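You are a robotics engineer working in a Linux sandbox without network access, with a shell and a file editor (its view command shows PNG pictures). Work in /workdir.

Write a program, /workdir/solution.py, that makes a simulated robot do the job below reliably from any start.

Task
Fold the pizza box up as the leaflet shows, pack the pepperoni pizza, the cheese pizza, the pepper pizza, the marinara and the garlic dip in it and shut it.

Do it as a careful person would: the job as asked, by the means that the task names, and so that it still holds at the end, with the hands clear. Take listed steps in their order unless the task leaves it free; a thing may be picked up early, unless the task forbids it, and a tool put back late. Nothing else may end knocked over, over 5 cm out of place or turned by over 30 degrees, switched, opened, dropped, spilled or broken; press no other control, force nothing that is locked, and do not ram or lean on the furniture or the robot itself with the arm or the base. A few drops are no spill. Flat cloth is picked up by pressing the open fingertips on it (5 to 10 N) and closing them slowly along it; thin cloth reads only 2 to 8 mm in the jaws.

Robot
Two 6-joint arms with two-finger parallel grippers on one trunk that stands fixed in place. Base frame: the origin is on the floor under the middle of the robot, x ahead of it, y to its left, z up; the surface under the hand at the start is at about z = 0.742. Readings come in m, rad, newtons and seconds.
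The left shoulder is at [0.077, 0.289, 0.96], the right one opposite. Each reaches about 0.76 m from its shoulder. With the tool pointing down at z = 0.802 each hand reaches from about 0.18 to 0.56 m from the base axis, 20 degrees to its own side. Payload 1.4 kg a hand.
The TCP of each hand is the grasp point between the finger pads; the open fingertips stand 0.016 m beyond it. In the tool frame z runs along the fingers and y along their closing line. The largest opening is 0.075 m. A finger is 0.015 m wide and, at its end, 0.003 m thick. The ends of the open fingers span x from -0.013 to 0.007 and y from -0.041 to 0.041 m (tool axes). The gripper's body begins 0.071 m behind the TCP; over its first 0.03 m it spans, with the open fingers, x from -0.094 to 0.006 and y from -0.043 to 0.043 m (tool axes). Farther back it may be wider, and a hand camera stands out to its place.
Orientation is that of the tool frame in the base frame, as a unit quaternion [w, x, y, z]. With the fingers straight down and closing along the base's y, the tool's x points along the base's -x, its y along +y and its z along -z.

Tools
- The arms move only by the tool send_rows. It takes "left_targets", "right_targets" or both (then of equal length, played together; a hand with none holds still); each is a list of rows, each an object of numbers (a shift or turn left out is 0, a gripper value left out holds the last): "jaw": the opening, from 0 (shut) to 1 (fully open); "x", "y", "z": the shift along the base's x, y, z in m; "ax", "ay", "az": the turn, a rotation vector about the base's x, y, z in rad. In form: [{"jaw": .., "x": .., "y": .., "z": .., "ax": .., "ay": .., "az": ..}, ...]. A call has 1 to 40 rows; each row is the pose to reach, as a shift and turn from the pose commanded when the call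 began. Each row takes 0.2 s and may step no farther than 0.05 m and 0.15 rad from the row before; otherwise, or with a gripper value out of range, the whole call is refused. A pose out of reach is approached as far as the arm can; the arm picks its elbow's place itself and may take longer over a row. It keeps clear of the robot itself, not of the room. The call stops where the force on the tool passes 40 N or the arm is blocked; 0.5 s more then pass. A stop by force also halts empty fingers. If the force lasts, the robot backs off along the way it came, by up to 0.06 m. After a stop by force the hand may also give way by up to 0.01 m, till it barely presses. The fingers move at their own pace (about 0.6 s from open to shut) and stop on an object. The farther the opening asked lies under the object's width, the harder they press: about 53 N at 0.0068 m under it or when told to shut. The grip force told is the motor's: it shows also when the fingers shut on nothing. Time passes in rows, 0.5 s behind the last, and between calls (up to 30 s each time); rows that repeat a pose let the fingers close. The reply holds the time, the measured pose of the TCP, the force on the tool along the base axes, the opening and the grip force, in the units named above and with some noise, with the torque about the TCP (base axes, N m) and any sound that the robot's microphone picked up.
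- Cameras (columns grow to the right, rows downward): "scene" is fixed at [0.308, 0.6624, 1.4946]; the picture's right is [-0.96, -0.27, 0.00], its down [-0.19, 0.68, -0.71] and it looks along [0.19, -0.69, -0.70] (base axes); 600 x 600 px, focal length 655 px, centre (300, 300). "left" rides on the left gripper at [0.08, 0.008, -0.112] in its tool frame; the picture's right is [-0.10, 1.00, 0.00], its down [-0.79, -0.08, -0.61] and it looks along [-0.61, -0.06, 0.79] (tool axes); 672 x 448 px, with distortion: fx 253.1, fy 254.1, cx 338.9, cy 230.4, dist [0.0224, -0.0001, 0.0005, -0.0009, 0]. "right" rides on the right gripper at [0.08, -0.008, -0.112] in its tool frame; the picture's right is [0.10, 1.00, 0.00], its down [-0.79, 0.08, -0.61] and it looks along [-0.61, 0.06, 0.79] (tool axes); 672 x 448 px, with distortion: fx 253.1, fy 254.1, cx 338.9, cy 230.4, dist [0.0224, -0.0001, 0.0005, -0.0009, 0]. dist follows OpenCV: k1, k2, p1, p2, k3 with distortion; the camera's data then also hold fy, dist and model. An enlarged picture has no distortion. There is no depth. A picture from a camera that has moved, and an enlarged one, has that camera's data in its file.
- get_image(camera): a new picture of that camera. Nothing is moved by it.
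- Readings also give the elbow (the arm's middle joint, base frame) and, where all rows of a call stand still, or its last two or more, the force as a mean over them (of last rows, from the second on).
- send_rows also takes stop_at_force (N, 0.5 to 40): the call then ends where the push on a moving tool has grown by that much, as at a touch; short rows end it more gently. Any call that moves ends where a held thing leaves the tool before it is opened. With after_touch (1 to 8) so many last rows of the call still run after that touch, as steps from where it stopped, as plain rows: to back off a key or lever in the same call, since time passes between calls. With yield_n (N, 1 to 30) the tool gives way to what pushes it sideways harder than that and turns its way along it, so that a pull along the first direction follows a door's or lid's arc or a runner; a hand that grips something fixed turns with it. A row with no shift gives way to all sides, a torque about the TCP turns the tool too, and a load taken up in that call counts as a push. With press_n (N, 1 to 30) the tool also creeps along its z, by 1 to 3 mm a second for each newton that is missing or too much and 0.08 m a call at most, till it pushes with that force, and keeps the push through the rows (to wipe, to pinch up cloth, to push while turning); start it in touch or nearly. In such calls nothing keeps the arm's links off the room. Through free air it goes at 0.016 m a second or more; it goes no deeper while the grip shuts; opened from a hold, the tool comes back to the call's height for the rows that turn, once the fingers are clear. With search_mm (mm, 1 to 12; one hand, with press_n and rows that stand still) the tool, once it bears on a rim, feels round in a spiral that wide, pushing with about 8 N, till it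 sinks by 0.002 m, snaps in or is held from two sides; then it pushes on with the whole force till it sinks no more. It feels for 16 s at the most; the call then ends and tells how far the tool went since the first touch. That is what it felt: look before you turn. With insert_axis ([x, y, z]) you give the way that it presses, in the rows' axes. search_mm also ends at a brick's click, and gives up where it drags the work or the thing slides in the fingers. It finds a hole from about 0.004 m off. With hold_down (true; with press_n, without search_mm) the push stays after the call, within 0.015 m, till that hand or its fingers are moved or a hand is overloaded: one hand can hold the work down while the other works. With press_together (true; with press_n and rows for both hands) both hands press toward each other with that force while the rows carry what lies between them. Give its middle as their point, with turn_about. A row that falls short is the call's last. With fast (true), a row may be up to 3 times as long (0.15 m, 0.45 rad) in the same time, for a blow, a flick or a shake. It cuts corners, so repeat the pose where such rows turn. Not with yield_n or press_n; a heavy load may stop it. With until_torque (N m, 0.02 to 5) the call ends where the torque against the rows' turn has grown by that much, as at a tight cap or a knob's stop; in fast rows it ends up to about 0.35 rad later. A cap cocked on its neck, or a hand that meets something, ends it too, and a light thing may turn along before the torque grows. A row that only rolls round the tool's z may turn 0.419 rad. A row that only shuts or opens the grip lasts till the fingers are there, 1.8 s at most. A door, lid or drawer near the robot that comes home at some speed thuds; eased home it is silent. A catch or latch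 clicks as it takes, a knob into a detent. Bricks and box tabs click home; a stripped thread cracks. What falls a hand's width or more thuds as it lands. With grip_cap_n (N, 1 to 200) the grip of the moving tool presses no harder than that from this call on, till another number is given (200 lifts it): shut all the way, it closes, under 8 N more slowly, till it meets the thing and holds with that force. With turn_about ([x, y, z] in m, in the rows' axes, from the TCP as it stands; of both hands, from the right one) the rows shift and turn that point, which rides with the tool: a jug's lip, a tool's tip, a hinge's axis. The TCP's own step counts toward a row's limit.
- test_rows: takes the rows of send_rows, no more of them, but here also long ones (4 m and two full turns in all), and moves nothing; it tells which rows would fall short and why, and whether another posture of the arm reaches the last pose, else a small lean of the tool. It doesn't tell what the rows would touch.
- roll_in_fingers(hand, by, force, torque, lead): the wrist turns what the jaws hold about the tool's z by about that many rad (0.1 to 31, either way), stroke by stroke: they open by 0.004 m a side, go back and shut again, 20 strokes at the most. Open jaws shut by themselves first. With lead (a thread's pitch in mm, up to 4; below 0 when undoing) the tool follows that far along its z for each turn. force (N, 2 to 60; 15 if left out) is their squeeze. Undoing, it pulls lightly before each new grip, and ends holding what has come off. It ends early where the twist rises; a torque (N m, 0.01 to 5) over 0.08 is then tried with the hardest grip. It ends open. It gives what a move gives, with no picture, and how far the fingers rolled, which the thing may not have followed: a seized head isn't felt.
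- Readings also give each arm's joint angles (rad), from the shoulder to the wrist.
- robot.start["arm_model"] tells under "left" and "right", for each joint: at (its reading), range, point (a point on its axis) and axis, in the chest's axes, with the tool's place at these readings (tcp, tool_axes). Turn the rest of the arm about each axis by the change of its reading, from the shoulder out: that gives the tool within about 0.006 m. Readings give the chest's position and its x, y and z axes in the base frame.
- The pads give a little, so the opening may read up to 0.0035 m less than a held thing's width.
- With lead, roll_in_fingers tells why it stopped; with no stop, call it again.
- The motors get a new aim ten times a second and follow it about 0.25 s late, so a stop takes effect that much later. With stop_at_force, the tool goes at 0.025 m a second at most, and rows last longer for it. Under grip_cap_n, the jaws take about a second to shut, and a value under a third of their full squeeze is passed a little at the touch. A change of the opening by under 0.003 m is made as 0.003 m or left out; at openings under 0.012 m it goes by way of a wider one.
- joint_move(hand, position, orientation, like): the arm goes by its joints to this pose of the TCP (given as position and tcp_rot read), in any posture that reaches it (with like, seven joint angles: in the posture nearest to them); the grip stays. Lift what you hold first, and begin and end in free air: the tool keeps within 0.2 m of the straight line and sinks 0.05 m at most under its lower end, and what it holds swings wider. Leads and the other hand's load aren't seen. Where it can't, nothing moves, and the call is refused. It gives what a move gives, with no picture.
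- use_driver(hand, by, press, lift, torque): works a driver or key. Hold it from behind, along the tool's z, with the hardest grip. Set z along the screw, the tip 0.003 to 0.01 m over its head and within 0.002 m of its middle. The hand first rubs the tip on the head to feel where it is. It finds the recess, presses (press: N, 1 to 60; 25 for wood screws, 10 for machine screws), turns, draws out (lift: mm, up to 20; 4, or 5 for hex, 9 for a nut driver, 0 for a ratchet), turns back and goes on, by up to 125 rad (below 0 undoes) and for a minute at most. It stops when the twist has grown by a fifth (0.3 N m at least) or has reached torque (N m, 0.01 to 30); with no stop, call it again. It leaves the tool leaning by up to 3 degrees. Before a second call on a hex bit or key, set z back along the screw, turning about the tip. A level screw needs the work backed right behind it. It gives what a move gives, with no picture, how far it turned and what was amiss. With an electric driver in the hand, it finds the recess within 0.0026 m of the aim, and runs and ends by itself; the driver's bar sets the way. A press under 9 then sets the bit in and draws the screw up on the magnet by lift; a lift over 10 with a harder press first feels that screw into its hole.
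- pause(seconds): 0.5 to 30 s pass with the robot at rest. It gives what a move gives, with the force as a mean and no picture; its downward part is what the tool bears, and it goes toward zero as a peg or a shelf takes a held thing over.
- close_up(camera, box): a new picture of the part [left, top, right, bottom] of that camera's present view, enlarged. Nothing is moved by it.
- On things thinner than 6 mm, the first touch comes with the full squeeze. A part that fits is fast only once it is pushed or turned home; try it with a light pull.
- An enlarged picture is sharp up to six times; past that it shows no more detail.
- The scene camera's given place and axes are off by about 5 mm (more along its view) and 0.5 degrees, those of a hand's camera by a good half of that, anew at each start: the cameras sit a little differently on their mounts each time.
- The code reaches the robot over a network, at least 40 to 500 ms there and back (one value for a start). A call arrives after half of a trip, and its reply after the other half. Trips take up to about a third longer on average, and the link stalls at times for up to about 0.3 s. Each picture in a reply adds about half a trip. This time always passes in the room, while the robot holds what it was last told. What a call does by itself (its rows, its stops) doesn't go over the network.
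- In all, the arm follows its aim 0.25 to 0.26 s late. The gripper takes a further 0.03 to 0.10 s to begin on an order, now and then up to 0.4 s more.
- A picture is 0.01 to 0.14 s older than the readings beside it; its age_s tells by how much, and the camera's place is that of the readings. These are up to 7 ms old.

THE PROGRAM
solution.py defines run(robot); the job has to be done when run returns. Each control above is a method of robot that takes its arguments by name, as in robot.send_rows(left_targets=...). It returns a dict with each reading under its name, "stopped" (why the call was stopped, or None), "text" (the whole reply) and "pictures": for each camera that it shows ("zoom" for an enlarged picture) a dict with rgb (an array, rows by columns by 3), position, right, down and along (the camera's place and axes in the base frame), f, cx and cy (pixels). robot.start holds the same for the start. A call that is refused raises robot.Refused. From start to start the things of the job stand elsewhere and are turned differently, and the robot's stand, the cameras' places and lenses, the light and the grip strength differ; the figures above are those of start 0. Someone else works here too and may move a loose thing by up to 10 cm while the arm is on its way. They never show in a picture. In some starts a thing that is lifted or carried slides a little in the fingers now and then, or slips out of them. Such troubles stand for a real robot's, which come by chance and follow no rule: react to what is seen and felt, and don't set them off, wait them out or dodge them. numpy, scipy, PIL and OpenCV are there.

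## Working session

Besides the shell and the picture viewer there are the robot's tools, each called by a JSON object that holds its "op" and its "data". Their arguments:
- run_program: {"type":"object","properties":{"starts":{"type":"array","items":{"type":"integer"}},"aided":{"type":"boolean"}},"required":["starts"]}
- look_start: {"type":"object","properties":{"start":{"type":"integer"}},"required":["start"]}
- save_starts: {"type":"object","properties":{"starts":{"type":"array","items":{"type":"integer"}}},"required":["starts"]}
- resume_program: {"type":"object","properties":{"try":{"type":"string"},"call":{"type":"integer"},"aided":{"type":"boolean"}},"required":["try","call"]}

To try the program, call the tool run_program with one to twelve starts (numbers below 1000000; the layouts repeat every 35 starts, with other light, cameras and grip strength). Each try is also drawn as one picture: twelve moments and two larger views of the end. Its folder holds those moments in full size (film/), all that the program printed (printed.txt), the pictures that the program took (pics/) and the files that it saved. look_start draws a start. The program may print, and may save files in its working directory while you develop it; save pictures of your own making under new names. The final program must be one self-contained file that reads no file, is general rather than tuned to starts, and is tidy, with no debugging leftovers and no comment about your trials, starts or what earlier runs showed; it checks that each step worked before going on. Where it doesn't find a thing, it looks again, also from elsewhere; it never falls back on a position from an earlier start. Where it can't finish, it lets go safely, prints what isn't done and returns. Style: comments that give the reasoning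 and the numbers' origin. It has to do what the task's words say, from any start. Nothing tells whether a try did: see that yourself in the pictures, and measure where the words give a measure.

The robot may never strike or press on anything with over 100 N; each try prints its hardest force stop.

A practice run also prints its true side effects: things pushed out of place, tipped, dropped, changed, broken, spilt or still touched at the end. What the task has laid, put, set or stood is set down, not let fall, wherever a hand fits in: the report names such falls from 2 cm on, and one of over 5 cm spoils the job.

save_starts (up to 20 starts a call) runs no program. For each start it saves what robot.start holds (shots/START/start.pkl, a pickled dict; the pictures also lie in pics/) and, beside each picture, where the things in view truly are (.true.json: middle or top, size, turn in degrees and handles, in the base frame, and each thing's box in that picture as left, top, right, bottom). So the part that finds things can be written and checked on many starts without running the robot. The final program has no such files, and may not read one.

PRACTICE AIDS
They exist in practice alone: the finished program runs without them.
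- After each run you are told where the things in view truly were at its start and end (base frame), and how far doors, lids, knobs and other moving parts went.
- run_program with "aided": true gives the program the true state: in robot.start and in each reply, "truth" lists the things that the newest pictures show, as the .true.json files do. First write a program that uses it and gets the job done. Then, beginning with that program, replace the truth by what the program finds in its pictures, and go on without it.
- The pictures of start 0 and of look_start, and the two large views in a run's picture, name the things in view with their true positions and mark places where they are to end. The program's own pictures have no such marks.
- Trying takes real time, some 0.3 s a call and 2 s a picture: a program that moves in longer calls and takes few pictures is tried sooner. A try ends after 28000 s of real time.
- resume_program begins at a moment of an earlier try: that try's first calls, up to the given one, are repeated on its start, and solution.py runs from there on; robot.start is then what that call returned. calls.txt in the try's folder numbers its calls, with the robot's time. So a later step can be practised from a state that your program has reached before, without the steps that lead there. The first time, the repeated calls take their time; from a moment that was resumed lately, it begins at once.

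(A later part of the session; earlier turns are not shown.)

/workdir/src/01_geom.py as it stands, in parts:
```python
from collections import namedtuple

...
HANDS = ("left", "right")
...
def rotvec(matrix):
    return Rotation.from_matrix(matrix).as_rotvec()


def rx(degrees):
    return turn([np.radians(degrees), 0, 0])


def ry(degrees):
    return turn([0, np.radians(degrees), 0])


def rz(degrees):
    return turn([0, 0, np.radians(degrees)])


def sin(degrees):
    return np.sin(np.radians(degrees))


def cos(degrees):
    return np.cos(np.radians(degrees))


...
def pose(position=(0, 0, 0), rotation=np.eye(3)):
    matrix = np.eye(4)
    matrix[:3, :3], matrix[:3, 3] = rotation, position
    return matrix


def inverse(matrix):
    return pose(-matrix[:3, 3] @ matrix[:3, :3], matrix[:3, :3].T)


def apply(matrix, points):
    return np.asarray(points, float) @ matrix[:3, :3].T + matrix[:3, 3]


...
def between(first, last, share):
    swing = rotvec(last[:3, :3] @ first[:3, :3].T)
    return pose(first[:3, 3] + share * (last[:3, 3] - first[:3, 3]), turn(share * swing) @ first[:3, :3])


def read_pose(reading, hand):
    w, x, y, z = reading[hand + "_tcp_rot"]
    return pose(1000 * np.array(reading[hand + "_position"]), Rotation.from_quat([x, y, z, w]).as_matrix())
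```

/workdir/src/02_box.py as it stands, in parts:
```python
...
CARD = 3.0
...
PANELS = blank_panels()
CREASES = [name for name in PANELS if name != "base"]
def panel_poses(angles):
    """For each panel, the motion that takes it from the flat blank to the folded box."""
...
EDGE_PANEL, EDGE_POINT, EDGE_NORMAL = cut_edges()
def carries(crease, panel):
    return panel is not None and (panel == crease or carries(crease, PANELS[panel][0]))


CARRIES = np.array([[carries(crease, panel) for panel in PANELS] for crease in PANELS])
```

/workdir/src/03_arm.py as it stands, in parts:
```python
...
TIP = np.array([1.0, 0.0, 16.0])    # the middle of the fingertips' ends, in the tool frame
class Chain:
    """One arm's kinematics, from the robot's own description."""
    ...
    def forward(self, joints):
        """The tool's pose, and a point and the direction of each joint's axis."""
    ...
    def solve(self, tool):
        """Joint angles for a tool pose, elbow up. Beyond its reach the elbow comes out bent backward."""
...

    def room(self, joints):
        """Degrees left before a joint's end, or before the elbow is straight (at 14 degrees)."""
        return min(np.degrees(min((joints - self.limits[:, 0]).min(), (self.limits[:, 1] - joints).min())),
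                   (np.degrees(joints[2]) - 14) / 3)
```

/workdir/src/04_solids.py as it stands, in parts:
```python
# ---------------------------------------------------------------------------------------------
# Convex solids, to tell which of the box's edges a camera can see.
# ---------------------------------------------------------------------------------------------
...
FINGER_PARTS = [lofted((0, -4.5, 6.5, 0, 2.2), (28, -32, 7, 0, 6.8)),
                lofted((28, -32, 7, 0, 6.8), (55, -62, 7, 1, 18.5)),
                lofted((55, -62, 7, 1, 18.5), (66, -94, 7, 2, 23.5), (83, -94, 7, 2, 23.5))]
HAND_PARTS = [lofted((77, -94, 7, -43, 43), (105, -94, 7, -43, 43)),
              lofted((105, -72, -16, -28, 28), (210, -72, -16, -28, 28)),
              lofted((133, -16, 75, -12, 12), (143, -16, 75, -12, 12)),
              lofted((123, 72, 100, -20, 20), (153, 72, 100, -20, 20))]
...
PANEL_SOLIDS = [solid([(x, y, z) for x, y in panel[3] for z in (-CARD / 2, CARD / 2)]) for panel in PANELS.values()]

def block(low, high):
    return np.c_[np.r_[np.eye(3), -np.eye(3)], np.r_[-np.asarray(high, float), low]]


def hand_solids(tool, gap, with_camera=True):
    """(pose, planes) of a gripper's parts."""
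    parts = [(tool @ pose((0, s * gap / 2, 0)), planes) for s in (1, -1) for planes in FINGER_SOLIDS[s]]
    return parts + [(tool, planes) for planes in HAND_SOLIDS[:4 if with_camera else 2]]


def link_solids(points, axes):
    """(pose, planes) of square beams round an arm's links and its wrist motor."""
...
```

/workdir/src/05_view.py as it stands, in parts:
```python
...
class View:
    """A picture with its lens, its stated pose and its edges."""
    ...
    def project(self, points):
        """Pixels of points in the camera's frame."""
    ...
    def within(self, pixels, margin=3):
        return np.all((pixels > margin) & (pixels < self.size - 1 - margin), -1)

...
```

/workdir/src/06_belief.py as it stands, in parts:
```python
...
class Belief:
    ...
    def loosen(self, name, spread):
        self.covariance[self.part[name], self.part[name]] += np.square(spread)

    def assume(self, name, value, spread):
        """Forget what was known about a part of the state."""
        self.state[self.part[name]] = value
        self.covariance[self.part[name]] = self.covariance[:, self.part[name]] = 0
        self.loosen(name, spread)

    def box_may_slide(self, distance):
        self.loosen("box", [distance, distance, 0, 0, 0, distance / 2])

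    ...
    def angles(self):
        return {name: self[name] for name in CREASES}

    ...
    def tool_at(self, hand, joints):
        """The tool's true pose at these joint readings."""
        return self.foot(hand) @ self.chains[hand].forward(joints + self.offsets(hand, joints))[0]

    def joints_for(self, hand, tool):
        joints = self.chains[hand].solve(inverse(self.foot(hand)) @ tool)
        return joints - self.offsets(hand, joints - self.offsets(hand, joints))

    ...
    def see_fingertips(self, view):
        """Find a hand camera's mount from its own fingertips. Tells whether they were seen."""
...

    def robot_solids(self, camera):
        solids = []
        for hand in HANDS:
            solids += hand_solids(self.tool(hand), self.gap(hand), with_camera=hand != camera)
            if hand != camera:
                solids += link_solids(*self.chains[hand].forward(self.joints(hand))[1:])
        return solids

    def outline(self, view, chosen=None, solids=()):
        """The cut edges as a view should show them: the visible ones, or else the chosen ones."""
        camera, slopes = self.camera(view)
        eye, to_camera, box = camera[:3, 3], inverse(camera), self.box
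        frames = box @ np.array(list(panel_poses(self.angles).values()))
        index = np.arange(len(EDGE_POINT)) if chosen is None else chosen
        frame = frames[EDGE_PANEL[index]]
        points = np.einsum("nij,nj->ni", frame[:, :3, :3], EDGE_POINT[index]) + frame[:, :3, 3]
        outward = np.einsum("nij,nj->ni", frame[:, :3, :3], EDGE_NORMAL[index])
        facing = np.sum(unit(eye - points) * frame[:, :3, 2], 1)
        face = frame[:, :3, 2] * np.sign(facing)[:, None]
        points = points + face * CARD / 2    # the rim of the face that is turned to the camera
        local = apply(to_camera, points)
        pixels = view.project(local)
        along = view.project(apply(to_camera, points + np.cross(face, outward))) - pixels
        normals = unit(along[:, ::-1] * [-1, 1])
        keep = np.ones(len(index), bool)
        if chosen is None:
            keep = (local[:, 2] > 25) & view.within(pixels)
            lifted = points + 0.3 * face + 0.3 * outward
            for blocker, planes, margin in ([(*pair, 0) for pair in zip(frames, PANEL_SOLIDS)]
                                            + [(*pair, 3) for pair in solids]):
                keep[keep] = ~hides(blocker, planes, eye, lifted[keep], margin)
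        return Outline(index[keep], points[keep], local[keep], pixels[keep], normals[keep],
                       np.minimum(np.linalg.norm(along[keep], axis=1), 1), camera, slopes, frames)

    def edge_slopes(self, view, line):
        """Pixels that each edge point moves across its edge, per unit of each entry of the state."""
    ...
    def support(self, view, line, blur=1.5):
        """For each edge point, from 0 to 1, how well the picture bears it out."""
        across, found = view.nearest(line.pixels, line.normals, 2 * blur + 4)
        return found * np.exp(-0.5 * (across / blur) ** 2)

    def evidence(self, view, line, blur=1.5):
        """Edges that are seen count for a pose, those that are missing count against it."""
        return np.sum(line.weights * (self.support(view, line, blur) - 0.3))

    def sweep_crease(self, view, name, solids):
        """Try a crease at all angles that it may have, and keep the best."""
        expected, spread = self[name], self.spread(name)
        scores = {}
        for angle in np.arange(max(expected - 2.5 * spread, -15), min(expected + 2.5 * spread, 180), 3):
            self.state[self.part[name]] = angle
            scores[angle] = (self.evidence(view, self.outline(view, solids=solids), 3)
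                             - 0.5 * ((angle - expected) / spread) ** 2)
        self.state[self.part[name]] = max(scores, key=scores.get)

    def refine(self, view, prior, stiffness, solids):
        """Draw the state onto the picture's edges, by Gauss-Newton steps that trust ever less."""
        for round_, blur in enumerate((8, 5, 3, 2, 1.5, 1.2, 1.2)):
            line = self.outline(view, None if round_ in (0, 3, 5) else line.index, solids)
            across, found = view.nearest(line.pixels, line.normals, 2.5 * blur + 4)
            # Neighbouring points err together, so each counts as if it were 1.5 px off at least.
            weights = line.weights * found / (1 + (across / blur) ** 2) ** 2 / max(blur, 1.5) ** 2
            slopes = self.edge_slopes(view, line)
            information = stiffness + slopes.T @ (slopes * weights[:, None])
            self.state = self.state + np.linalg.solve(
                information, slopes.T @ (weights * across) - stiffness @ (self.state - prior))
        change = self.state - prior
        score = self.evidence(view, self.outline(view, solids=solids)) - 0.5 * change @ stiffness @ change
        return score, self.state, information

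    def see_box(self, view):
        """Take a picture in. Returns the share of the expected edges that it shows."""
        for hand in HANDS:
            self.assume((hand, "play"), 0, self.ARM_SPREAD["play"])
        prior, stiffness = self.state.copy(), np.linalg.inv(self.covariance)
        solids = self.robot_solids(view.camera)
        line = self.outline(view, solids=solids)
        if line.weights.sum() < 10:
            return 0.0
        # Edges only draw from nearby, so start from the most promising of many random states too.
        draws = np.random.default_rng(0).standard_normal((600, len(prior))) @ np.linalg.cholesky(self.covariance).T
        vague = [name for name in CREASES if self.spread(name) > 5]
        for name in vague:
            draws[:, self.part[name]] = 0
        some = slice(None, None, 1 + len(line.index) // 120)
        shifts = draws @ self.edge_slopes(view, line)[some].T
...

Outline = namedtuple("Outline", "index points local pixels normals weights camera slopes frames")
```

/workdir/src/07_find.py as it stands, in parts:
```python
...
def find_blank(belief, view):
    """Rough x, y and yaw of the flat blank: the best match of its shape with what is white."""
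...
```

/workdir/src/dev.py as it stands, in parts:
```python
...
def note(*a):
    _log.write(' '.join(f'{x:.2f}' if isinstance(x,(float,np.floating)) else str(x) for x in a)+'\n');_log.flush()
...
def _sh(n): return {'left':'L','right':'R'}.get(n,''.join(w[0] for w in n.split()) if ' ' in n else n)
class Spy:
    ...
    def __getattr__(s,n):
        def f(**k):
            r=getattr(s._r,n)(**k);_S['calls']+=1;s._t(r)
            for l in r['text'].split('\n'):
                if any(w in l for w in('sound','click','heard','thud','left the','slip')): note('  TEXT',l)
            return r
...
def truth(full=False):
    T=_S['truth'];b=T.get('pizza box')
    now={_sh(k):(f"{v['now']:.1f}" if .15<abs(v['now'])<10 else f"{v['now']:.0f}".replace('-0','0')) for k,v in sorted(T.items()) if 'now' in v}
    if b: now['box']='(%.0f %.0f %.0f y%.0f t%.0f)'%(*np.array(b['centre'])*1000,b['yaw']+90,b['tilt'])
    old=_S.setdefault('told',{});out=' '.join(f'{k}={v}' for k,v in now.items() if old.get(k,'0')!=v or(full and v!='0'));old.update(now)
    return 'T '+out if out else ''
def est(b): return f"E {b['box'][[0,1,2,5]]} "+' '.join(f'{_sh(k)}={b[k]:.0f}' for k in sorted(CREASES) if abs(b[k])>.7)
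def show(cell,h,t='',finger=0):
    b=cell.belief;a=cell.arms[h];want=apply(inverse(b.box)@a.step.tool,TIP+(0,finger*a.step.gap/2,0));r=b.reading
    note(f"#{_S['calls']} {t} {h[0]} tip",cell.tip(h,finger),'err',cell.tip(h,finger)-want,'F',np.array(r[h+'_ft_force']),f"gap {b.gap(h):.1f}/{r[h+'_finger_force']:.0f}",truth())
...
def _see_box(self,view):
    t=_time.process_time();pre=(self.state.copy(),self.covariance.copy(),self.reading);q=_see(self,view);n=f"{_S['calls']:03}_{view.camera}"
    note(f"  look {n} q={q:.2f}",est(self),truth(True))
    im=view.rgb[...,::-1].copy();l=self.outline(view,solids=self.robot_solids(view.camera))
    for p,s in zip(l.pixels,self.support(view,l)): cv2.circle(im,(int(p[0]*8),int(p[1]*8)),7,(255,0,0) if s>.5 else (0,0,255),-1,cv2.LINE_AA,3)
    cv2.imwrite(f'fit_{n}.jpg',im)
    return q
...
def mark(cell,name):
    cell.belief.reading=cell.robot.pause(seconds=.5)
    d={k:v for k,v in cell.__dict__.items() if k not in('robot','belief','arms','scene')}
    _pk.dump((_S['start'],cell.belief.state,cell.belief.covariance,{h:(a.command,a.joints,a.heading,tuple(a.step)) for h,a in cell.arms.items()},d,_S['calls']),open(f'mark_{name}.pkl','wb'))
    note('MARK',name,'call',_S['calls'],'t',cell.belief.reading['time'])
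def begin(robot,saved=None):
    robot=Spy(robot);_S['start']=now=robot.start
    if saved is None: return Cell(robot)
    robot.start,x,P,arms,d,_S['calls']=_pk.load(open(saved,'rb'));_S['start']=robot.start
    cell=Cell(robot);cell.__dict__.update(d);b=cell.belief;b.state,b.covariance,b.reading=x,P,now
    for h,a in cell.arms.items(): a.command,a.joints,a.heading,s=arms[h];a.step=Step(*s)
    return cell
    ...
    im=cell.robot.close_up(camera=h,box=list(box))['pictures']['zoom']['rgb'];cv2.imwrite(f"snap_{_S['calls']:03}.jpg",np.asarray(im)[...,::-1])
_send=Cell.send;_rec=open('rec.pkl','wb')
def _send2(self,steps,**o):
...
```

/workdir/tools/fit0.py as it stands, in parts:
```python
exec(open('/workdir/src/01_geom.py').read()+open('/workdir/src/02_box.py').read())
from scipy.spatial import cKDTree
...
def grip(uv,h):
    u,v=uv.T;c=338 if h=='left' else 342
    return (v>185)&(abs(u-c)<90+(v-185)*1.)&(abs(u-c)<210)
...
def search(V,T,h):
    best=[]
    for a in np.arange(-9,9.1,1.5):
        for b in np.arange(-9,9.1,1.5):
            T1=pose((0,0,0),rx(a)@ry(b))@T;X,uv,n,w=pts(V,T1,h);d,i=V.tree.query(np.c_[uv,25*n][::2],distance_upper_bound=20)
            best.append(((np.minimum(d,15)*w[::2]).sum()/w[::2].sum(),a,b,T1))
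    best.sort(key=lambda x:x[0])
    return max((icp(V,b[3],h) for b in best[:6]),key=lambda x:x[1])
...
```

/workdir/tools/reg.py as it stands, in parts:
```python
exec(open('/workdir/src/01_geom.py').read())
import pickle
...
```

View /workdir/v/m.png

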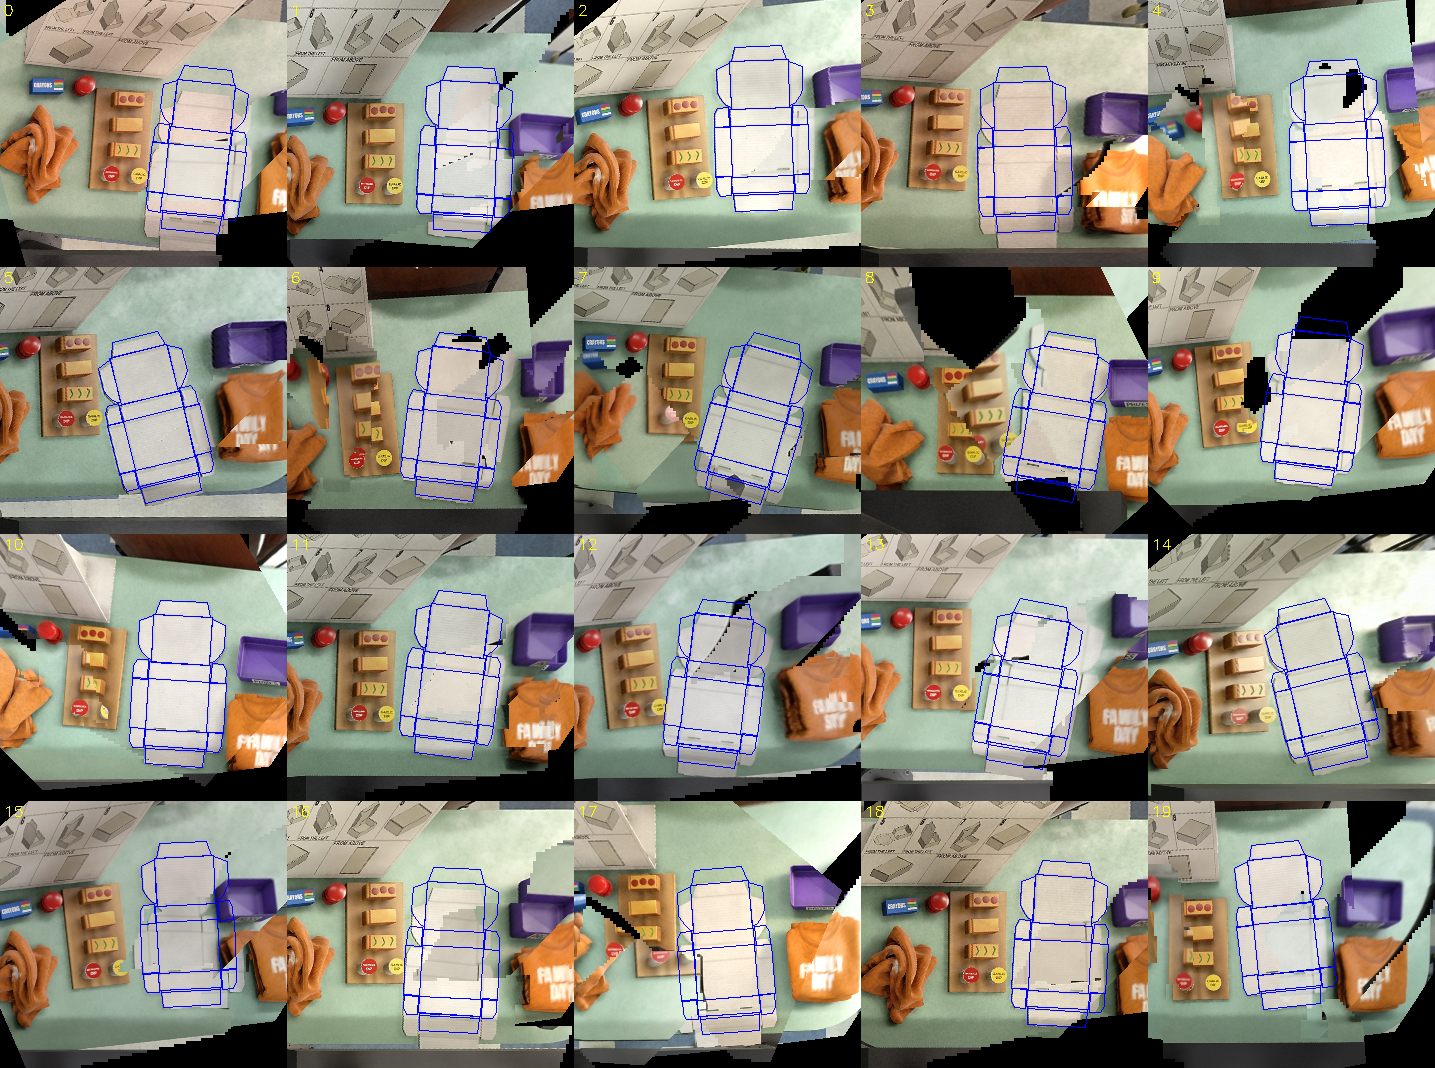

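```bash
cd /workdir
python3 - <<'E'
p='src/04_solids.py';s=open(p).read()
s=s.replace("# Convex solids, to tell which of the box's edges a camera can see.","# Convex solids, to tell what a camera can see and what a hand would meet.")
s=s.replace('''def block(low, high):''','''def wireframe(parts, spacing=14):
    """Points along the edges of eight-cornered parts."""
    return np.unique(np.vstack([np.linspace(part[i], part[i | bit], 2 + int(np.linalg.norm(part[i] - part[i | bit]) / spacing))
                                for part in parts for i in range(8) for bit in (1, 2, 4)]).round(2), axis=0)


FINGER_POINTS, HAND_POINTS = wireframe(FINGER_PARTS), wireframe(HAND_PARTS, 25)


def hand_points(gap):
    finger = FINGER_POINTS + (0, gap / 2, 0)
    return np.r_[finger, finger * (1, -1, 1), HAND_POINTS]


def block(low, high):''')
s+='''def distance_to(solids):
    """A function that tells how near any of its points comes to any of the (pose, planes)."""
    planes = np.vstack([planes @ inverse(frame) for frame, planes in solids])
    firsts = np.cumsum([0] + [len(planes) for _, planes in solids[:-1]])
    return lambda points: np.maximum.reduceat(points @ planes[:, :3].T + planes[:, 3], firsts, axis=1).min()


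'''
open(p,'w').write(s)

p='src/06_belief.py';s=open(p).read()
s=s.replace('''    def robot_solids(self, camera):
        solids = []
        for hand in HANDS:
            solids += hand_solids(self.tool(hand), self.gap(hand), with_camera=hand != camera)
            if hand != camera:
                solids += link_solids(*self.chains[hand].forward(self.joints(hand))[1:])
        return solids
''','''    def arm_solids(self, hand):
        links = link_solids(*self.chains[hand].forward(self.joints(hand))[1:])
        return hand_solids(self.tool(hand), self.gap(hand)) + links

    def robot_solids(self, camera):
        """The parts of the robot that may hide things from a camera."""
        solids = [(np.eye(4), block((-200, -400, 745), (145, 400, 865)))]
        for hand in HANDS:
            solids += hand_solids(self.tool(hand), self.gap(hand), False) if hand == camera else self.arm_solids(hand)
        return solids
''')
a=s.index('    def sweep_crease(');b=s.index('Outline = named')
s=s[:a]+'''    def sweep_crease(self, view, name, solids):
        """Try a crease at all angles, with a mild liking for the expected one, and keep the best."""
        expected, spread, scores = self[name], self.spread(name), {}
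        for angle in range(-9, 150, 3):
            self.state[self.part[name]] = angle
            line = self.outline(view, np.flatnonzero(carried_edges(name)), solids)
            scores[angle] = self.evidence(view, line, 3) - abs(angle - expected) / spread
        self.state[self.part[name]] = max(scores, key=scores.get)

    def refine(self, view, edges, prior, stiffness, solids):
        """Draw the state onto the picture's edges, by Gauss-Newton steps that trust ever less."""
        for round_, blur in enumerate((8, 5, 3, 2, 1.5, 1.2, 1.2)):
            line = self.outline(view, edges, solids) if round_ in (0, 3, 5) else self.outline(view, line.index)
            across, found = view.nearest(line.pixels, line.normals, 2.5 * blur + 4)
            # Neighbouring points err together, so each counts as if it were 1.5 px off at least.
            weights = line.weights * found / (1 + (across / blur) ** 2) ** 2 / max(blur, 1.5) ** 2
            slopes = self.edge_slopes(view, line)
            information = stiffness + slopes.T @ (slopes * weights[:, None])
            self.state = self.state + np.linalg.solve(
                information, slopes.T @ (weights * across) - stiffness @ (self.state - prior))
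        change = self.state - prior
        score = self.evidence(view, self.outline(view, edges, solids)) - 0.5 * change @ stiffness @ change
        return score, self.state, information

    def see_box(self, view):
        """Take a picture in. Returns the share of the expected edges that it shows.

        First the parts of the box whose shape is known are fitted. Then each crease whose angle
        is vague is sought by itself; it stays vague unless its own edges are plainly seen.
        """
        for hand in HANDS:
            self.assume((hand, "play"), 0, self.ARM_SPREAD["play"])
        prior, stiffness = self.state.copy(), np.linalg.inv(self.covariance)
        solids = self.robot_solids(view.camera)
        vague = self.vague()
        edges = np.flatnonzero(~carried_edges(*vague))
        line = self.outline(view, edges, solids)
        if line.weights.sum() < 10:
            return 0.0
        # Edges only draw from nearby, so start from the most promising of many random states too.
        draws = np.random.default_rng(0).standard_normal((600, len(prior))) @ np.linalg.cholesky(self.covariance).T
        for name in vague:
            draws[:, self.part[name]] = 0
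        some = slice(None, None, 1 + len(line.index) // 120)
        shifts = draws @ self.edge_slopes(view, line)[some].T
        across, found = view.nearest(line.pixels[some] + shifts[..., None] * line.normals[some], line.normals[some], 12)
        promise = (found * np.exp(-0.5 * (across / 5) ** 2)) @ line.weights[some]
        results = []
        for self.state in [prior, *(prior + draws[np.argsort(-promise)[:3]])]:
            results.append(self.refine(view, edges, prior, stiffness, solids))
        _, self.state, information = max(results, key=lambda result: result[0])
        line = self.outline(view, edges, solids)
        share = line.weights @ self.support(view, line) / max(line.weights.sum(), 10)
        if share < 0.4:
            self.state = prior
            return share
        for name in list(vague):
            others = [other for other in vague if other != name]
            if any(carries(other, name) for other in others):
                continue
            before = self.state.copy()
            self.sweep_crease(view, name, solids)
            _, _, sharper = self.refine(view, np.flatnonzero(~carried_edges(*others)), prior, stiffness, solids)
            own = self.outline(view, np.flatnonzero(carried_edges(name) & ~carried_edges(*others)), solids)
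            if own.weights @ (self.support(view, own) - 0.45) > 2:
                vague, information = others, sharper
            else:
                self.state = before
        self.covariance = np.linalg.inv(information)
        self.covariance = (self.covariance + self.covariance.T) / 2
        return share


'''+s[b:]
s=s.replace('''    def outline(self, view, chosen=None, solids=()):
        """The cut edges as a view should show them: the visible ones, or else the chosen ones."""''','''    def outline(self, view, index, solids=None):
        """These points of the cut edges as a view should show them; with solids, only the visible ones."""''')
s=s.replace("        index = np.arange(len(EDGE_POINT)) if chosen is None else chosen\n","").replace("        if chosen is None:\n","        if solids is not None:\n")
s=s.replace('''    def box_may_slide(''','''    def vague(self):
        return [name for name in CREASES if self.spread(name) > 8]

    def box_may_slide(''')
open(p,'w').write(s)

p='src/02_box.py';s=open(p).read()
s+='''def carried_edges(*creases):
    """Which edge points move with any of these creases."""
    return CARRIES[[list(PANELS).index(name) for name in creases]].any(0)[EDGE_PANEL]


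def crease_frame(name, along=0.0):
    """A frame of the flat blank on a crease, by its panel's middle: x along it, y into the panel."""
    _, point, axis, outline = PANELS[name]
    x = np.r_[axis, 0.0]
    ends = np.array(outline) @ axis
    return pose(np.r_[point, 0] + x * (along + (ends.min() + ends.max()) / 2), np.c_[x, np.cross((0, 0, 1), x), (0, 0, 1)])


def width_of(name):
    """From a panel's crease to its far edge."""
    outline = np.array(PANELS[name][3])
    return apply(inverse(crease_frame(name)), np.c_[outline, np.zeros(len(outline))])[:, 1].max()


'''
open(p,'w').write(s)
p='src/dev.py';s=open(p).read()
s=s.replace("self.outline(view,solids=self.robot_solids(view.camera))","self.outline(view,np.arange(len(EDGE_POINT)),self.robot_solids(view.camera))")
s=s.replace("f'{_sh(k)}={b[k]:.0f}' for","f'{_sh(k)}={b[k]:.0f}'+'?'*(k in b.vague()) for").replace("abs(b[k])>.7","abs(b[k])>2.5")
s=s.replace("""(f"{v['now']:.1f}" if .15<abs(v['now'])<10 else f"{v['now']:.0f}".replace('-0','0'))""","""(f"{v['now']:.0f}" if abs(v['now'])>2.5 else '0')""")
open(p,'w').write(s)
E
cat > src/08_motion.py <<'E'
# ---------------------------------------------------------------------------------------------
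# Moving. The joints are springs with friction, so the command has to lead the wanted path by
# the friction's dead band, and a push is made by leading it farther still.
# ---------------------------------------------------------------------------------------------

OPEN = 75.0
DOWN = np.diag([-1.0, 1.0, -1.0])    # fingers down, closing along y, camera toward the robot
DEAD_BAND = np.radians([0.27, 0.6, 0.52, 0.42, 0.42, 0.42])    # lag of each joint in free moves
STIFFNESS = np.array([80.0, 80, 80, 10, 10, 10])               # N m per rad
OTHER = {"left": "right", "right": "left"}

# One pose on a path: the tool's true pose, the opening, the fingertips' push (N), whether the
# jaws squeeze what holds them that far apart, and the crease angles that are different by then.
Step = namedtuple("Step", "tool gap push squeeze folds", defaults=[np.zeros(3), False, {}])


def fingers_at(frame, point, rotation=np.eye(3), gap=0.0, push=(0, 0, 0), **more):
    """The step that has the middle of the fingertips at a point of a frame, turned from straight down."""
    return Step(frame @ pose(point, rotation @ DOWN) @ pose(-TIP), gap, frame[:3, :3] @ push, **more)


def drawn_back(step, distance):
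    return step._replace(tool=step.tool @ pose((0, 0, -distance)), push=np.zeros(3))


def raised(step, height):
    return step._replace(tool=pose((0, 0, height)) @ step.tool, push=np.zeros(3))


def blend(first, last, share):
    return last._replace(tool=between(first.tool, last.tool, share), gap=first.gap + share * (last.gap - first.gap),
                         push=first.push + share * (last.push - first.push))


def rows_between(first, last, speed):
    """How many rows of 0.2 s it takes; a radian counts as 200 mm and a newton as 2 mm."""
    way = max(np.linalg.norm(last.tool[:3, 3] - first.tool[:3, 3]), abs(last.gap - first.gap) / 2,
              200 * np.linalg.norm(rotvec(last.tool[:3, :3] @ first.tool[:3, :3].T)),
              2 * np.linalg.norm(last.push - first.push))
    return max(1, int(np.ceil(way / min(0.2 * speed, 24))))


class Trouble(Exception):
    """A step of the job didn't work."""


class Arm:
    """Turns paths of the true tool into the rows of one hand."""

    def __init__(self, hand, belief):
        self.hand, self.belief, self.chain = hand, belief, belief.chains[hand]
        self.step = Step(belief.tool(hand), belief.gap(hand))
        self.take_over()

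    def take_over(self):
        """Go on from where the arm is."""
        self.command = read_pose(self.belief.reading, self.hand)
        self.joints = self.belief.joints(self.hand)
        self.heading = np.zeros(6)    # from -1 to 1: the way that each joint last went
        self.step = self.step._replace(tool=self.belief.tool(self.hand), push=np.zeros(3))

    def aimed(self):
        """The present step, with the tool where the newest calibration puts it."""
        return self.step._replace(tool=self.belief.tool_at(self.hand, self.joints), folds={})

    def advance(self, step):
        """The pose to command for the next step."""
        joints = self.belief.joints_for(self.hand, step.tool)
        self.heading = np.clip(self.heading + (joints - self.joints) / np.radians(0.15), -1, 1)
        self.joints, self.step = joints, step
        tool, points, axes = self.chain.forward(joints)
        torque = np.cross(axes, apply(tool, TIP) - points) @ step.push / 1000
        return self.chain.forward(self.chain.within(joints + self.heading * DEAD_BAND + torque / STIFFNESS))[0]

    def rows(self, steps):
        origin, rows = self.command, []
        for step in steps:
            target = self.advance(step)
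            size = max(np.linalg.norm(target[:3, 3] - self.command[:3, 3]) / 49,    # a row's limits
                       np.linalg.norm(rotvec(target[:3, :3] @ self.command[:3, :3].T)) / 0.148)
            self.command = between(self.command, target, 1 / max(size, 1))
            values = np.r_[(self.command[:3, 3] - origin[:3, 3]) / 1000, rotvec(self.command[:3, :3] @ origin[:3, :3].T),
                           0 if step.squeeze else np.clip(step.gap / OPEN, 0, 1)]
            rows.append(dict(zip(("x", "y", "z", "ax", "ay", "az", "jaw"), values.tolist())))
        return rows


class Planner:
    """Rates the paths of one hand by the room that they leave, with the other arm where it is."""

    # The robot refuses to bring a hand nearer to its trunk than this.
    TRUNK = staticmethod(distance_to([(np.eye(4), block((-200, -450, 0), (168, 450, 868)))]
                                     + [(pose((60, y, 0)), block((-85, -85, 0), (85, 85, 1020))) for y in (300, -300)]))

    def __init__(self, cell, hand, touching=()):
        self.belief, self.hand, self.chain = cell.belief, hand, cell.belief.chains[hand]
        self.other = distance_to(self.belief.arm_solids(OTHER[hand]))
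        self.clutter = distance_to(cell.clutter)
        self.apart = np.array([name not in touching for name in PANELS])
        self.boxes = {}

    def card(self, folds):
        """The distance to the panels that are not to be touched, and the points of their edges."""
        key = tuple(folds.items())
        if key not in self.boxes:
            frames = self.belief.box @ np.array(list(panel_poses({**self.belief.angles, **folds}).values()))
            edges = np.einsum("nij,nj->ni", frames[EDGE_PANEL, :3, :3], EDGE_POINT) + frames[EDGE_PANEL, :3, 3]
            solids = [pair for pair, apart in zip(zip(frames, PANEL_SOLIDS), self.apart) if apart]
            self.boxes[key] = distance_to(solids), edges[self.apart[EDGE_PANEL]]
        return self.boxes[key]

    def cost(self, step, wanted=5.0):
        """0 where there is room on all sides, and infinite where the robot couldn't go."""
        joints = self.belief.joints_for(self.hand, step.tool)
        local = hand_points(step.gap)
        points = apply(step.tool, local)
        _, _, elbow, wrist, motor, _ = self.chain.forward(joints)[1]
        links = np.r_[np.linspace(elbow, wrist, 6), [motor]]
        robot = min(self.TRUNK(points), self.TRUNK(links) - 45, self.other(points) - 15, self.other(links) - 60)
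        if robot < 0:
            return np.inf
        to_panels, edges = self.card(step.folds)
        card = min(to_panels(points), distance_to(hand_solids(step.tool, step.gap))(edges))
        table = points[local[:, 2] < -10, 2].min() - self.belief["box"][2]
        shortfalls = (wanted - card, wanted - table, (15 - robot) / 5, (wanted - self.clutter(points)) / 4)
        return np.sum(np.maximum(shortfalls, 0) ** 2)

    def best(self, options, wanted=5.0):
        """Of (dislike, steps, result), the result with the least sum of dislike and worst step."""
        ranked = []
        for dislike, steps, result in options:
            room = min(self.chain.room(self.belief.joints_for(self.hand, step.tool)) for step in steps)
            if room > 1.5:
                ranked.append((dislike + max(8 - room, 0) ** 2 / 4, steps, result))
        least, chosen = np.inf, None
        for dislike, steps, result in sorted(ranked, key=lambda entry: entry[0]):
            worst = 0
            for step in steps:
                if dislike + worst < least:
                    worst = max(worst, self.cost(step, wanted))
            if dislike + worst < least:
                least, chosen = dislike + worst, result
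        if chosen is None:
            raise Trouble(f"the {self.hand} arm can't get there")
        self.least = least
        return chosen


class Cell:
    """The robot with what it knows of the table."""

    TABLE_GUESS = 742.0    # from the task; the true height is found by the cameras

    def __init__(self, robot):
        self.robot = robot
        self.belief = Belief(robot.start, {hand: Chain(robot.start, hand) for hand in HANDS})
        self.belief.state[self.belief.part["box"][2]] = self.TABLE_GUESS
        self.arms = {hand: Arm(hand, self.belief) for hand in HANDS}
        self.scene = View("scene", robot.start["pictures"]["scene"])
        self.lane = None    # the blank's first pose: the strip of table along it is known to be clear

    @property
    def clutter(self):
        """Beside the lane lie other things, none taller than the box's walls."""
        return [(self.lane, block((-300, y, -50), (500, y + 500, height))) for y, height in ((165, 30), (-655, 50))]

    def move(self, hand, steps, speed=120, rest=0, **options):
        """Take a hand through a list of steps at about this speed (mm/s), then rest so many rows."""
        arm, fine = self.arms[hand], []
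        for first, last in zip([arm.aimed(), *steps], steps):
            count = rows_between(first, last, speed)
            fine += [blend(first, last, (row + 1) / count) for row in range(count)]
        fine += fine[-1:] * rest
        if min(arm.chain.room(self.belief.joints_for(hand, step.tool)) for step in fine) < -3:
            raise Trouble(f"a path is out of the {hand} arm's reach")
        while fine:
            rows = arm.rows(fine[:40])
            reply = self.belief.reading = self.robot.send_rows(**{hand + "_targets": rows}, **options)
            done = len(rows)
            if reply["stopped"]:
                arm.take_over()
                row = re.search(r"row (\d+)", reply["stopped"])
                # Card that turns between the jaws lets them close, which the robot takes for a loss.
                if not (row and "left the tool" in reply["stopped"]):
                    raise Trouble(reply["stopped"])
                done = max(1, int(row[1]))
            fine = fine[done:]

    def go(self, hand, goal):
        """Take a hand through free air, along its joints, leaning the arm back as far as is needed."""
        arm, belief = self.arms[hand], self.belief
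        first, last = arm.joints, belief.joints_for(hand, goal.tool)
        options = []
        for lift, spread in itertools.product((0, 6, 12, 20, 30, 42), (0, 20)):
            swerve = np.radians([-spread, -lift, 0, 0, 0, 0])
            corners = [first, first + swerve * (0, 1, 1, 1, 1, 1), (first + last) / 2 + swerve,
                       last + swerve * (0, 1, 1, 1, 1, 1), last]
            path = [joints for a, b in zip(corners, corners[1:])
                    for joints in np.linspace(a, b, 1 + int(np.ceil(np.linalg.norm((b - a) * (2, 2, 2, 1, 1, 1)) / 0.3)))[1:]]
            steps = [goal._replace(tool=belief.tool_at(hand, joints), folds={}) for joints in path[:-1]] + [goal]
            options.append((0.1 * (lift + spread), steps, steps))
        self.move(hand, Planner(self, hand).best(options, wanted=15), rest=1)

    def wait(self, seconds):
        while seconds > 0:
            self.belief.reading = self.robot.pause(seconds=float(np.clip(seconds, 0.5, 30)))
            seconds -= 30

    def picture(self, camera):
        return View(camera, self.robot.get_image(camera=camera)["pictures"][camera])

    def close_up(self, point, radius):
        """The scene camera's enlarged picture of a ball round a point."""
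        scene = self.scene
        local = apply(inverse(scene.stated), point)
        half = min(scene.focal[0] * radius / local[2], scene.size[0] / 2)
        middle = np.clip(scene.project(local), half, scene.size - half)
        box = [int(value) for value in (*(middle - half), *(middle + half))]
        return View("scene", self.robot.close_up(camera="scene", box=box)["pictures"]["zoom"])

    def look(self, *cameras):
        """Update the belief from new pictures. Returns the best share of edges that were found."""
        shares = []
        for camera in cameras:
            if camera == "scene":
                view = self.close_up(apply(self.belief.box, (40, 0, 20)), 260)
            else:
                view = self.picture(camera)
            shares.append(self.belief.see_box(view))
        return max(shares)

    def tip(self, hand, finger=0):
        """Where a fingertip is in the box's frame."""
        tip = TIP + (0, finger * self.belief.gap(hand) / 2, 0)
        return apply(inverse(self.belief.box) @ self.belief.tool(hand), tip)


E
python3 - <<'E'
p='/workdir/src/03_arm.py';s=open(p).read()
s=s.replace('''    def room(self, joints):''','''    def within(self, joints):
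        low, high = self.limits.T + [[0.01], [-0.01]]
        low[2] = np.radians(20)
        return np.clip(joints, low, high)

    def room(self, joints):''')
open(p,'w').write(s)
p='/workdir/src/01_geom.py';s=open(p).read()
open(p,'w').write("import itertools\nimport re\n"+s)
E
cat > src/09_fold.py <<'E'
# ---------------------------------------------------------------------------------------------
# Folding. A crease takes about 0.15 N m. Pushed with a fingertip, that bends the soft arm by
# centimetres; turned in a pinch, by a degree. So flaps are pinched wherever the wrist allows.
# ---------------------------------------------------------------------------------------------

def leaning(bearing, lean):
    """The turn that swings the fingertips from straight down toward a bearing."""
    return rz(bearing) @ ry(-lean) @ rz(-bearing)


def park(cell, hand):
    side = 1 if hand == "left" else -1
    cell.go(hand, fingers_at(np.eye(4), (330, side * 380, cell.belief["box"][2] + 170), ry(-15), gap=40))


def view_from(cell, hand, point, heading):
    """Hover with the fingertips at a point of the box, turned about that way, and look."""
    box = cell.belief.box
    away = apply(box, point) - cell.arms[hand].chain.points[0]
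    bearing = np.degrees(np.arctan2(away[1], away[0])) - cell.belief["box"][5]
    steps = {(lean, twist): fingers_at(box, point, leaning(bearing, lean) @ rz(heading + twist), OPEN)
             for lean in (10, 25, 40, 55) for twist in (0, -30, 30)}
    cell.go(hand, Planner(cell, hand).best(((lean + abs(twist)) / 20, [step], step) for (lean, twist), step in steps.items()))
    view = cell.picture(hand)
    cell.belief.see_fingertips(view)
    return cell.belief.see_box(view)


def survey(cell):
    """Find the blank, and by it the errors of both arms and all cameras."""
    belief = cell.belief
    belief.state[belief.part["box"][[0, 1, 5]]] = find_blank(belief, cell.scene)
    belief.see_box(cell.scene)
    cell.lane = belief.box
    for hand in HANDS:
        belief.see_fingertips(View(hand, cell.robot.start["pictures"][hand]))
    park(cell, "right")
    for point, heading in (((0, 90, 110), -20), ((-20, 90, 60), 25), ((60, 60, 70), -70)):
        view_from(cell, "left", point, heading)
    park(cell, "left")
    for point, heading in (((0, -60, 110), 10), ((20, -70, 70), -30), ((0, 50, 70), 70)):
        view_from(cell, "right", point, heading)
    cell.lane = belief.box


def hold_options(cell, hand, spots, away_from, box):
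    """Ways to press the shut fingertips on a flat panel, with the hand far from a point of the box."""
    work = apply(box, away_from)
    for spot, bearing, lean, heading in itertools.product(spots, range(-180, 180, 30), (15, 30, 45, 58), (-90, 0, 90)):
        step = fingers_at(box, (*spot, CARD / 2), rz(bearing) @ ry(-lean) @ rz(heading))
        step = raised(step, box[2, 3] + CARD / 2 - apply(step.tool, hand_points(0))[:, 2].min())
        nearest = np.linalg.norm(apply(step.tool, HAND_POINTS) - work, axis=1).min()
        yield lean / 20 + max(230 - nearest, 0) / 10, [step, raised(step, 25)], step


def hold(cell, hand, spots, away_from, force=15):
    """Press the blank on the table."""
    flat = [name for name, frame in panel_poses(cell.belief.angles).items() if frame[2, 2] > 0.99]
    step = Planner(cell, hand, flat).best(hold_options(cell, hand, spots, away_from, cell.belief.box), wanted=10)
    cell.go(hand, raised(step, 25))
    cell.move(hand, [step, step._replace(push=np.array([0, 0, -force]))], speed=50)


def let_go(cell, hand):
    step = raised(cell.arms[hand].aimed(), 0)
    cell.move(hand, [step, raised(step, 25)], speed=50)


def reach_for(cell, hand, options, touching):
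    """Choose among paths, go to the start of the best, look, and give it as it should then be.

    The options are (dislike, function that makes the path's parts from the present belief).
    """
    def flat(make):
        return [step for part in make() for step in part]

    make = Planner(cell, hand, touching).best((dislike, flat(make), make) for dislike, make in options)
    note('chose',make.func.__name__,make.args[1:])
    cell.go(hand, flat(make)[0])
    cell.belief.box_may_slide(3)
    cell.look(hand)
    return make()


def prise_path(belief, name, width, tilt, along, lean, flip):
    """One fingertip pins the blank, the other pad catches a flap's edge, and the hand tips over."""
    frame = belief.box @ crease_frame(name, along)
    gap, spare, force = OPEN - 1, 6, 24
    pin = gap - spare - width

    def step(angle, span, push, **more):
        middle = np.array([0, -pin, CARD / 2 + 5.5 * sin(abs(lean))]) + rx(angle) @ (0, span / 2, 0)
        return fingers_at(frame, middle, rx(angle) @ ry(lean) @ rz(flip), span, (0, 0, -push), **more)

    def span(angle):    # from the pinning tip to the flap's edge
        return pin * cos(angle) + np.sqrt(width ** 2 - (pin * sin(angle)) ** 2) - 4

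    # The outer tip has to reach the table, a card's thickness lower, and to bear on it a little.
    down = [raised(step(-5.5, gap, 0), 25), step(-5.5, gap, 0), step(-5.5, gap, force)]
    catch = [step(-5, span(0), force, squeeze=True)]
    lift = [step(angle, span(angle), force, squeeze=True) for angle in np.linspace(0, tilt, 4)]
    leave = [step(tilt, gap, force / 2), step(tilt, gap, 0), raised(step(tilt, gap, 0), 25)]
    return down, catch, lift, leave


def prise(cell, name, width, tilt, places):
    """Bend a flap that lies flat far enough for a finger to get at its edge."""
    belief = cell.belief
    options = [(abs(along) / 30 + abs(lean) / 4 + less / 3, partial(prise_path, belief, name, width, tilt - less, along, lean, flip))
               for along, lean, flip, less in itertools.product(places, (0, -12, 12), (0, 180), (0, 8, 15))]
    down, catch, lift, leave = reach_for(cell, "right", options, touching=(name, PANELS[name][0], "inner"))
    cell.move("right", down, speed=50)
    cell.move("right", catch, speed=20, rest=4, grip_cap_n=13)
    show(cell,'right','caught')
    cell.move("right", lift, speed=100)
    show(cell,'right','lifted')
    cell.move("right", leave, speed=80)
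    belief.box_may_slide(5)


Grip = namedtuple("Grip", "along radius slant flip depth skew")


def pinch_step(belief, name, grip, folds, skew=0.0, spare=0.0):
    """The hand on a panel, with the creases at these angles.

    The fingers cross the panel's edge at (along, radius) of its crease's frame and reach that
    depth over it, slanted in its plane from square to the crease. With a skew the panel stands
    across the jaws: its edge on the outer pad, and the inner fingertip on its face.
    """
    frame = (belief.box @ panel_poses({**belief.angles, **folds})[name] @ crease_frame(name, grip.along)
             @ pose((0, grip.radius, -CARD / 2), rx(skew - 90) @ ry(grip.slant)))
    gap = grip.depth * np.tan(np.radians(skew)) + CARD / cos(skew)
    return fingers_at(frame, (0, -gap / 2, -grip.depth), rz(grip.flip), min(gap + spare, OPEN),
                      squeeze=not spare, folds=folds)


def fold_path(belief, name, grip, farthest, final, others):
    first = belief[name]

    def step(angle, skew=0.0, spare=0.0):
        return pinch_step(belief, name, grip, {**others, name: angle}, skew, spare)

    around = pinch_step(belief, name, grip, {}, grip.skew, 18)
    upright = [step(first + grip.skew - skew, skew) for skew in np.linspace(grip.skew, 0, 2 + int(grip.skew / 15))]
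    over = [step(angle) for angle in np.linspace(first + grip.skew, farthest, 2 + int(abs(farthest - first - grip.skew) / 15))[1:]]
    back = [step(angle) for angle in np.linspace(farthest, final, 5)[1:]]
    free = step(final, spare=30)
    return [drawn_back(around, grip.depth + 20), around], upright, over, back + [free, drawn_back(free, grip.depth + 20)]


def fold(cell, name, options, seconds):
    """Pinch a flap, bend it beyond its place, and hold it there while the crease sets."""
    belief = cell.belief
    near, upright, over, leave = reach_for(cell, "right", options, touching=[name])
    cell.move("right", near, speed=60)
    cell.move("right", upright[:1], rest=1, grip_cap_n=25)
    cell.move("right", upright[1:], speed=50, rest=2)
    show(cell,'right','upright')
    cell.move("right", over, speed=90)
    show(cell,'right','over')
    cell.wait(seconds)
    cell.move("right", leave, speed=90)
    belief.box_may_slide(6)
    belief.assume(name, 80, 20)


def fold_side(cell, name):
    belief = cell.belief
    prise(cell, name, width_of(name), 40, (0, -25, 25, -50, 50))
    belief.assume(name, 20, 10)
    cell.look("right")
    depth = np.clip(width_of(name) * sin(belief[name]) - 2, 10, 20)
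    options = [(abs(along) / 30 + abs(slant) / 8 + abs(lean) / 8,
                partial(fold_path, belief, name, Grip(along, width_of(name), slant, flip, depth, max(0, 90 - lean - belief[name])), 138, 88, {}))
               for along, slant, flip, lean in itertools.product((0, -25, 25, -50, 50), (0, -15, 15, -28, 28), (0, 180), (0, 8))]
    fold(cell, name, options, 30)
    cell.look("right")


def fold_ear(cell, name):
    belief = cell.belief
    wall = PANELS[name][0]
    up = np.sign(crease_frame(name)[1, 0] * crease_frame(name)[1, 3])    # the way along the crease to the top edge
    options = [(abs(slant) / 8 + less / 3 + abs(radius - 40) / 4,
                partial(fold_path, belief, name, Grip(up * 22, radius, up * 90 + slant, flip, 17, 0), 145 - less, 88, {wall: min(belief[wall], 85)}))
               for radius, slant, flip, less in itertools.product((40, 44), (0, -15, 15), (0, 180), (0, 10, 25, 45, 60))]
    fold(cell, name, options, 30)
    belief.loosen(wall, 4)
    cell.look("right")


E
sed -i 's/^from collections import namedtuple/from collections import namedtuple\nfrom functools import partial/' src/01_geom.py
cat >> src/dev.py <<'E'
E
python3 - <<'E'
p='/workdir/src/dev.py';s=open(p).read()
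s=s[:s.index('_send=Cell.send')]+'''_best=Planner.best
def _best2(self,*a,**k):
    t=_time.process_time();r=_best(self,*a,**k);t=_time.process_time()-t
    if t>1.5 or self.least>(12 if k.get('wanted',0)<15 else 150): note(f'  plan {self.hand} cost {self.least:.1f} in {t:.1f}s',k)
    return r
Planner.best=_best2
def guarded(f):
    def run(robot):
        try: f(robot)
        except Exception:
            import traceback;note(traceback.format_exc()[-700:])
    return run
'''
s=s.replace("'left the','slip'","'left the','slip','reach','stopped'")
open(p,'w').write(s)
E
cat > exp.py <<'E'
@guarded
def run(robot):
    cell=begin(robot);b=cell.belief
    survey(cell);mark(cell,'survey')
    fold_side(cell,'left');fold_side(cell,'right');mark(cell,'sides')
    hold(cell,'left',[(x,y) for x in (100,150) for y in (0,40)],(-90,30,150))
    fold_ear(cell,'left front ear');fold_ear(cell,'right front ear');mark(cell,'ears')
E
./mk
```

```text
(no output)
```

{"op": "run_program", "data": {"starts": [10], "aided": true}}

```text
start 10: the program ran to its end; ended at 173 s after 50 calls; force stops 0; side effects: pz box back is still touched; picture: runs/019_start10/film.png
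truly, at the start (base frame, m): pizza box middle [0.381, -0.158, 0.737], turned -94.0 degrees; pepperoni pizza middle [0.582, 0.08, 0.753], turned -96.0 degrees; pizza box inside top [0.383, -0.158, 0.738], turned -94.0 degrees; cheese pizza middle [0.509, 0.088, 0.753], turned -94.0 degrees; pepper pizza middle [0.435, 0.096, 0.753], turned -97.0 degrees; marinara middle [0.368, 0.144, 0.754], turned -96.0 degrees; garlic dip middle [0.359, 0.065, 0.754], turned -96.0 degrees; orange t-shirt middle [0.399, 0.347, 0.762], its own corners (two of the hem, then the upper outer ends) [[0.416, 0.289, 0.741], [0.373, 0.32, 0.737], [0.434, 0.352, 0.736], [0.254, 0.362, 0.742]], the middle of its top edge [0.366, 0.391, 0.737], 20% lying open; pizza box left front ear middle [0.286, -0.036, 0.737], turned to -0.0 degrees (shut 90.0, open 0.0); pizza box wall top middle [0.252, -0.15, 0.737], turned to -0.0 degrees (shut 90.0, open 0.0); pizza box front wall middle [0.28, -0.152, 0.737], turned to -0.0 degrees (shut 90.0, open 0.0); pizza box inner wall middle [0.225, -0.148, 0.737], turned to 0.0 degrees (shut 90.0, open 0.0); wooden serving board middle [0.468, 0.093, 0.739], turned -96.0 degrees; pizza box left side middle [0.388, -0.042, 0.737], turned to 0.0 degrees (shut 90.0, open 0.0); pizza box right front ear middle [0.271, -0.268, 0.737], turned to -0.0 degrees (shut 90.0, open 0.0); yo-yo middle [0.592, 0.209, 0.751], turned -96.0 degrees
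truly, at the end (base frame, m): pizza box middle [0.384, -0.153, 0.737], turned -94.0 degrees; pepperoni pizza middle [0.582, 0.08, 0.753], turned -96.0 degrees; pizza box inside top [0.386, -0.154, 0.738], turned -94.0 degrees; cheese pizza middle [0.509, 0.088, 0.753], turned -94.0 degrees; pepper pizza middle [0.435, 0.096, 0.753], turned -97.0 degrees; pizza box back wall middle [0.485, -0.16, 0.737], turned to -0.0 degrees (shut 90.0, open 0.0); pizza box left back ear middle [0.491, -0.064, 0.761], turned to -1.2 degrees (shut 90.0, open 0.0); pizza box right side middle [0.378, -0.249, 0.761], turned to 80.5 degrees (shut 90.0, open 0.0); pizza box left side middle [0.39, -0.058, 0.761], turned to 80.7 degrees (shut 90.0, open 0.0); pizza box lid middle [0.581, -0.166, 0.737], turned to 0.0 degrees (shut 90.0, open 0.0); pizza box right front ear middle [0.275, -0.243, 0.761], turned to -1.3 degrees (shut 90.0, open 0.0); pizza box right back ear middle [0.478, -0.256, 0.761], turned to -1.3 degrees (shut 90.0, open 0.0); pizza box left lid wing middle [0.591, -0.061, 0.737], turned to 0.3 degrees (shut 90.0, open 0.0); pizza box front wall middle [0.283, -0.147, 0.737], turned to 0.1 degrees (shut 90.0, open 0.0); pizza box wall top middle [0.255, -0.145, 0.737], turned to -0.0 degrees (shut 90.0, open 0.0); pizza box right lid wing middle [0.577, -0.272, 0.737], turned to 0.0 degrees (shut 90.0, open 0.0)
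truly, parts that move: pizza box left front ear turns from 90 (shut) to 0 (open) degrees: -0 at the start, -2.9 to -0 on the way, -1.2 at the end; pizza box wall top turns from 90 (shut) to 0 (open) degrees: -0 at the start, -0 to -0 on the way, -0 at the end; pizza box front wall turns from 90 (shut) to 0 (open) degrees: -0 at the start, -0 to 0.3 on the way, 0.1 at the end; pizza box inner wall turns from 90 (shut) to 0 (open) degrees: 0 at the start, 0 to 0 on the way, -0 at the end; pizza box left side turns from 90 (shut) to 0 (open) degrees: 0 at the start, 0 to 136.6 on the way, 80.7 at the end; pizza box right front ear turns from 90 (shut) to 0 (open) degrees: -0 at the start, -1.3 to 0.2 on the way, -1.3 at the end; pizza box right side turns from 90 (shut) to 0 (open) degrees: 0 at the start, -0.1 to 135.3 on the way, 80.5 at the end; pizza box right back ear turns from 90 (shut) to 0 (open) degrees: 0 at the start, -1.3 to 0.1 on the way, -1.3 at the end
```

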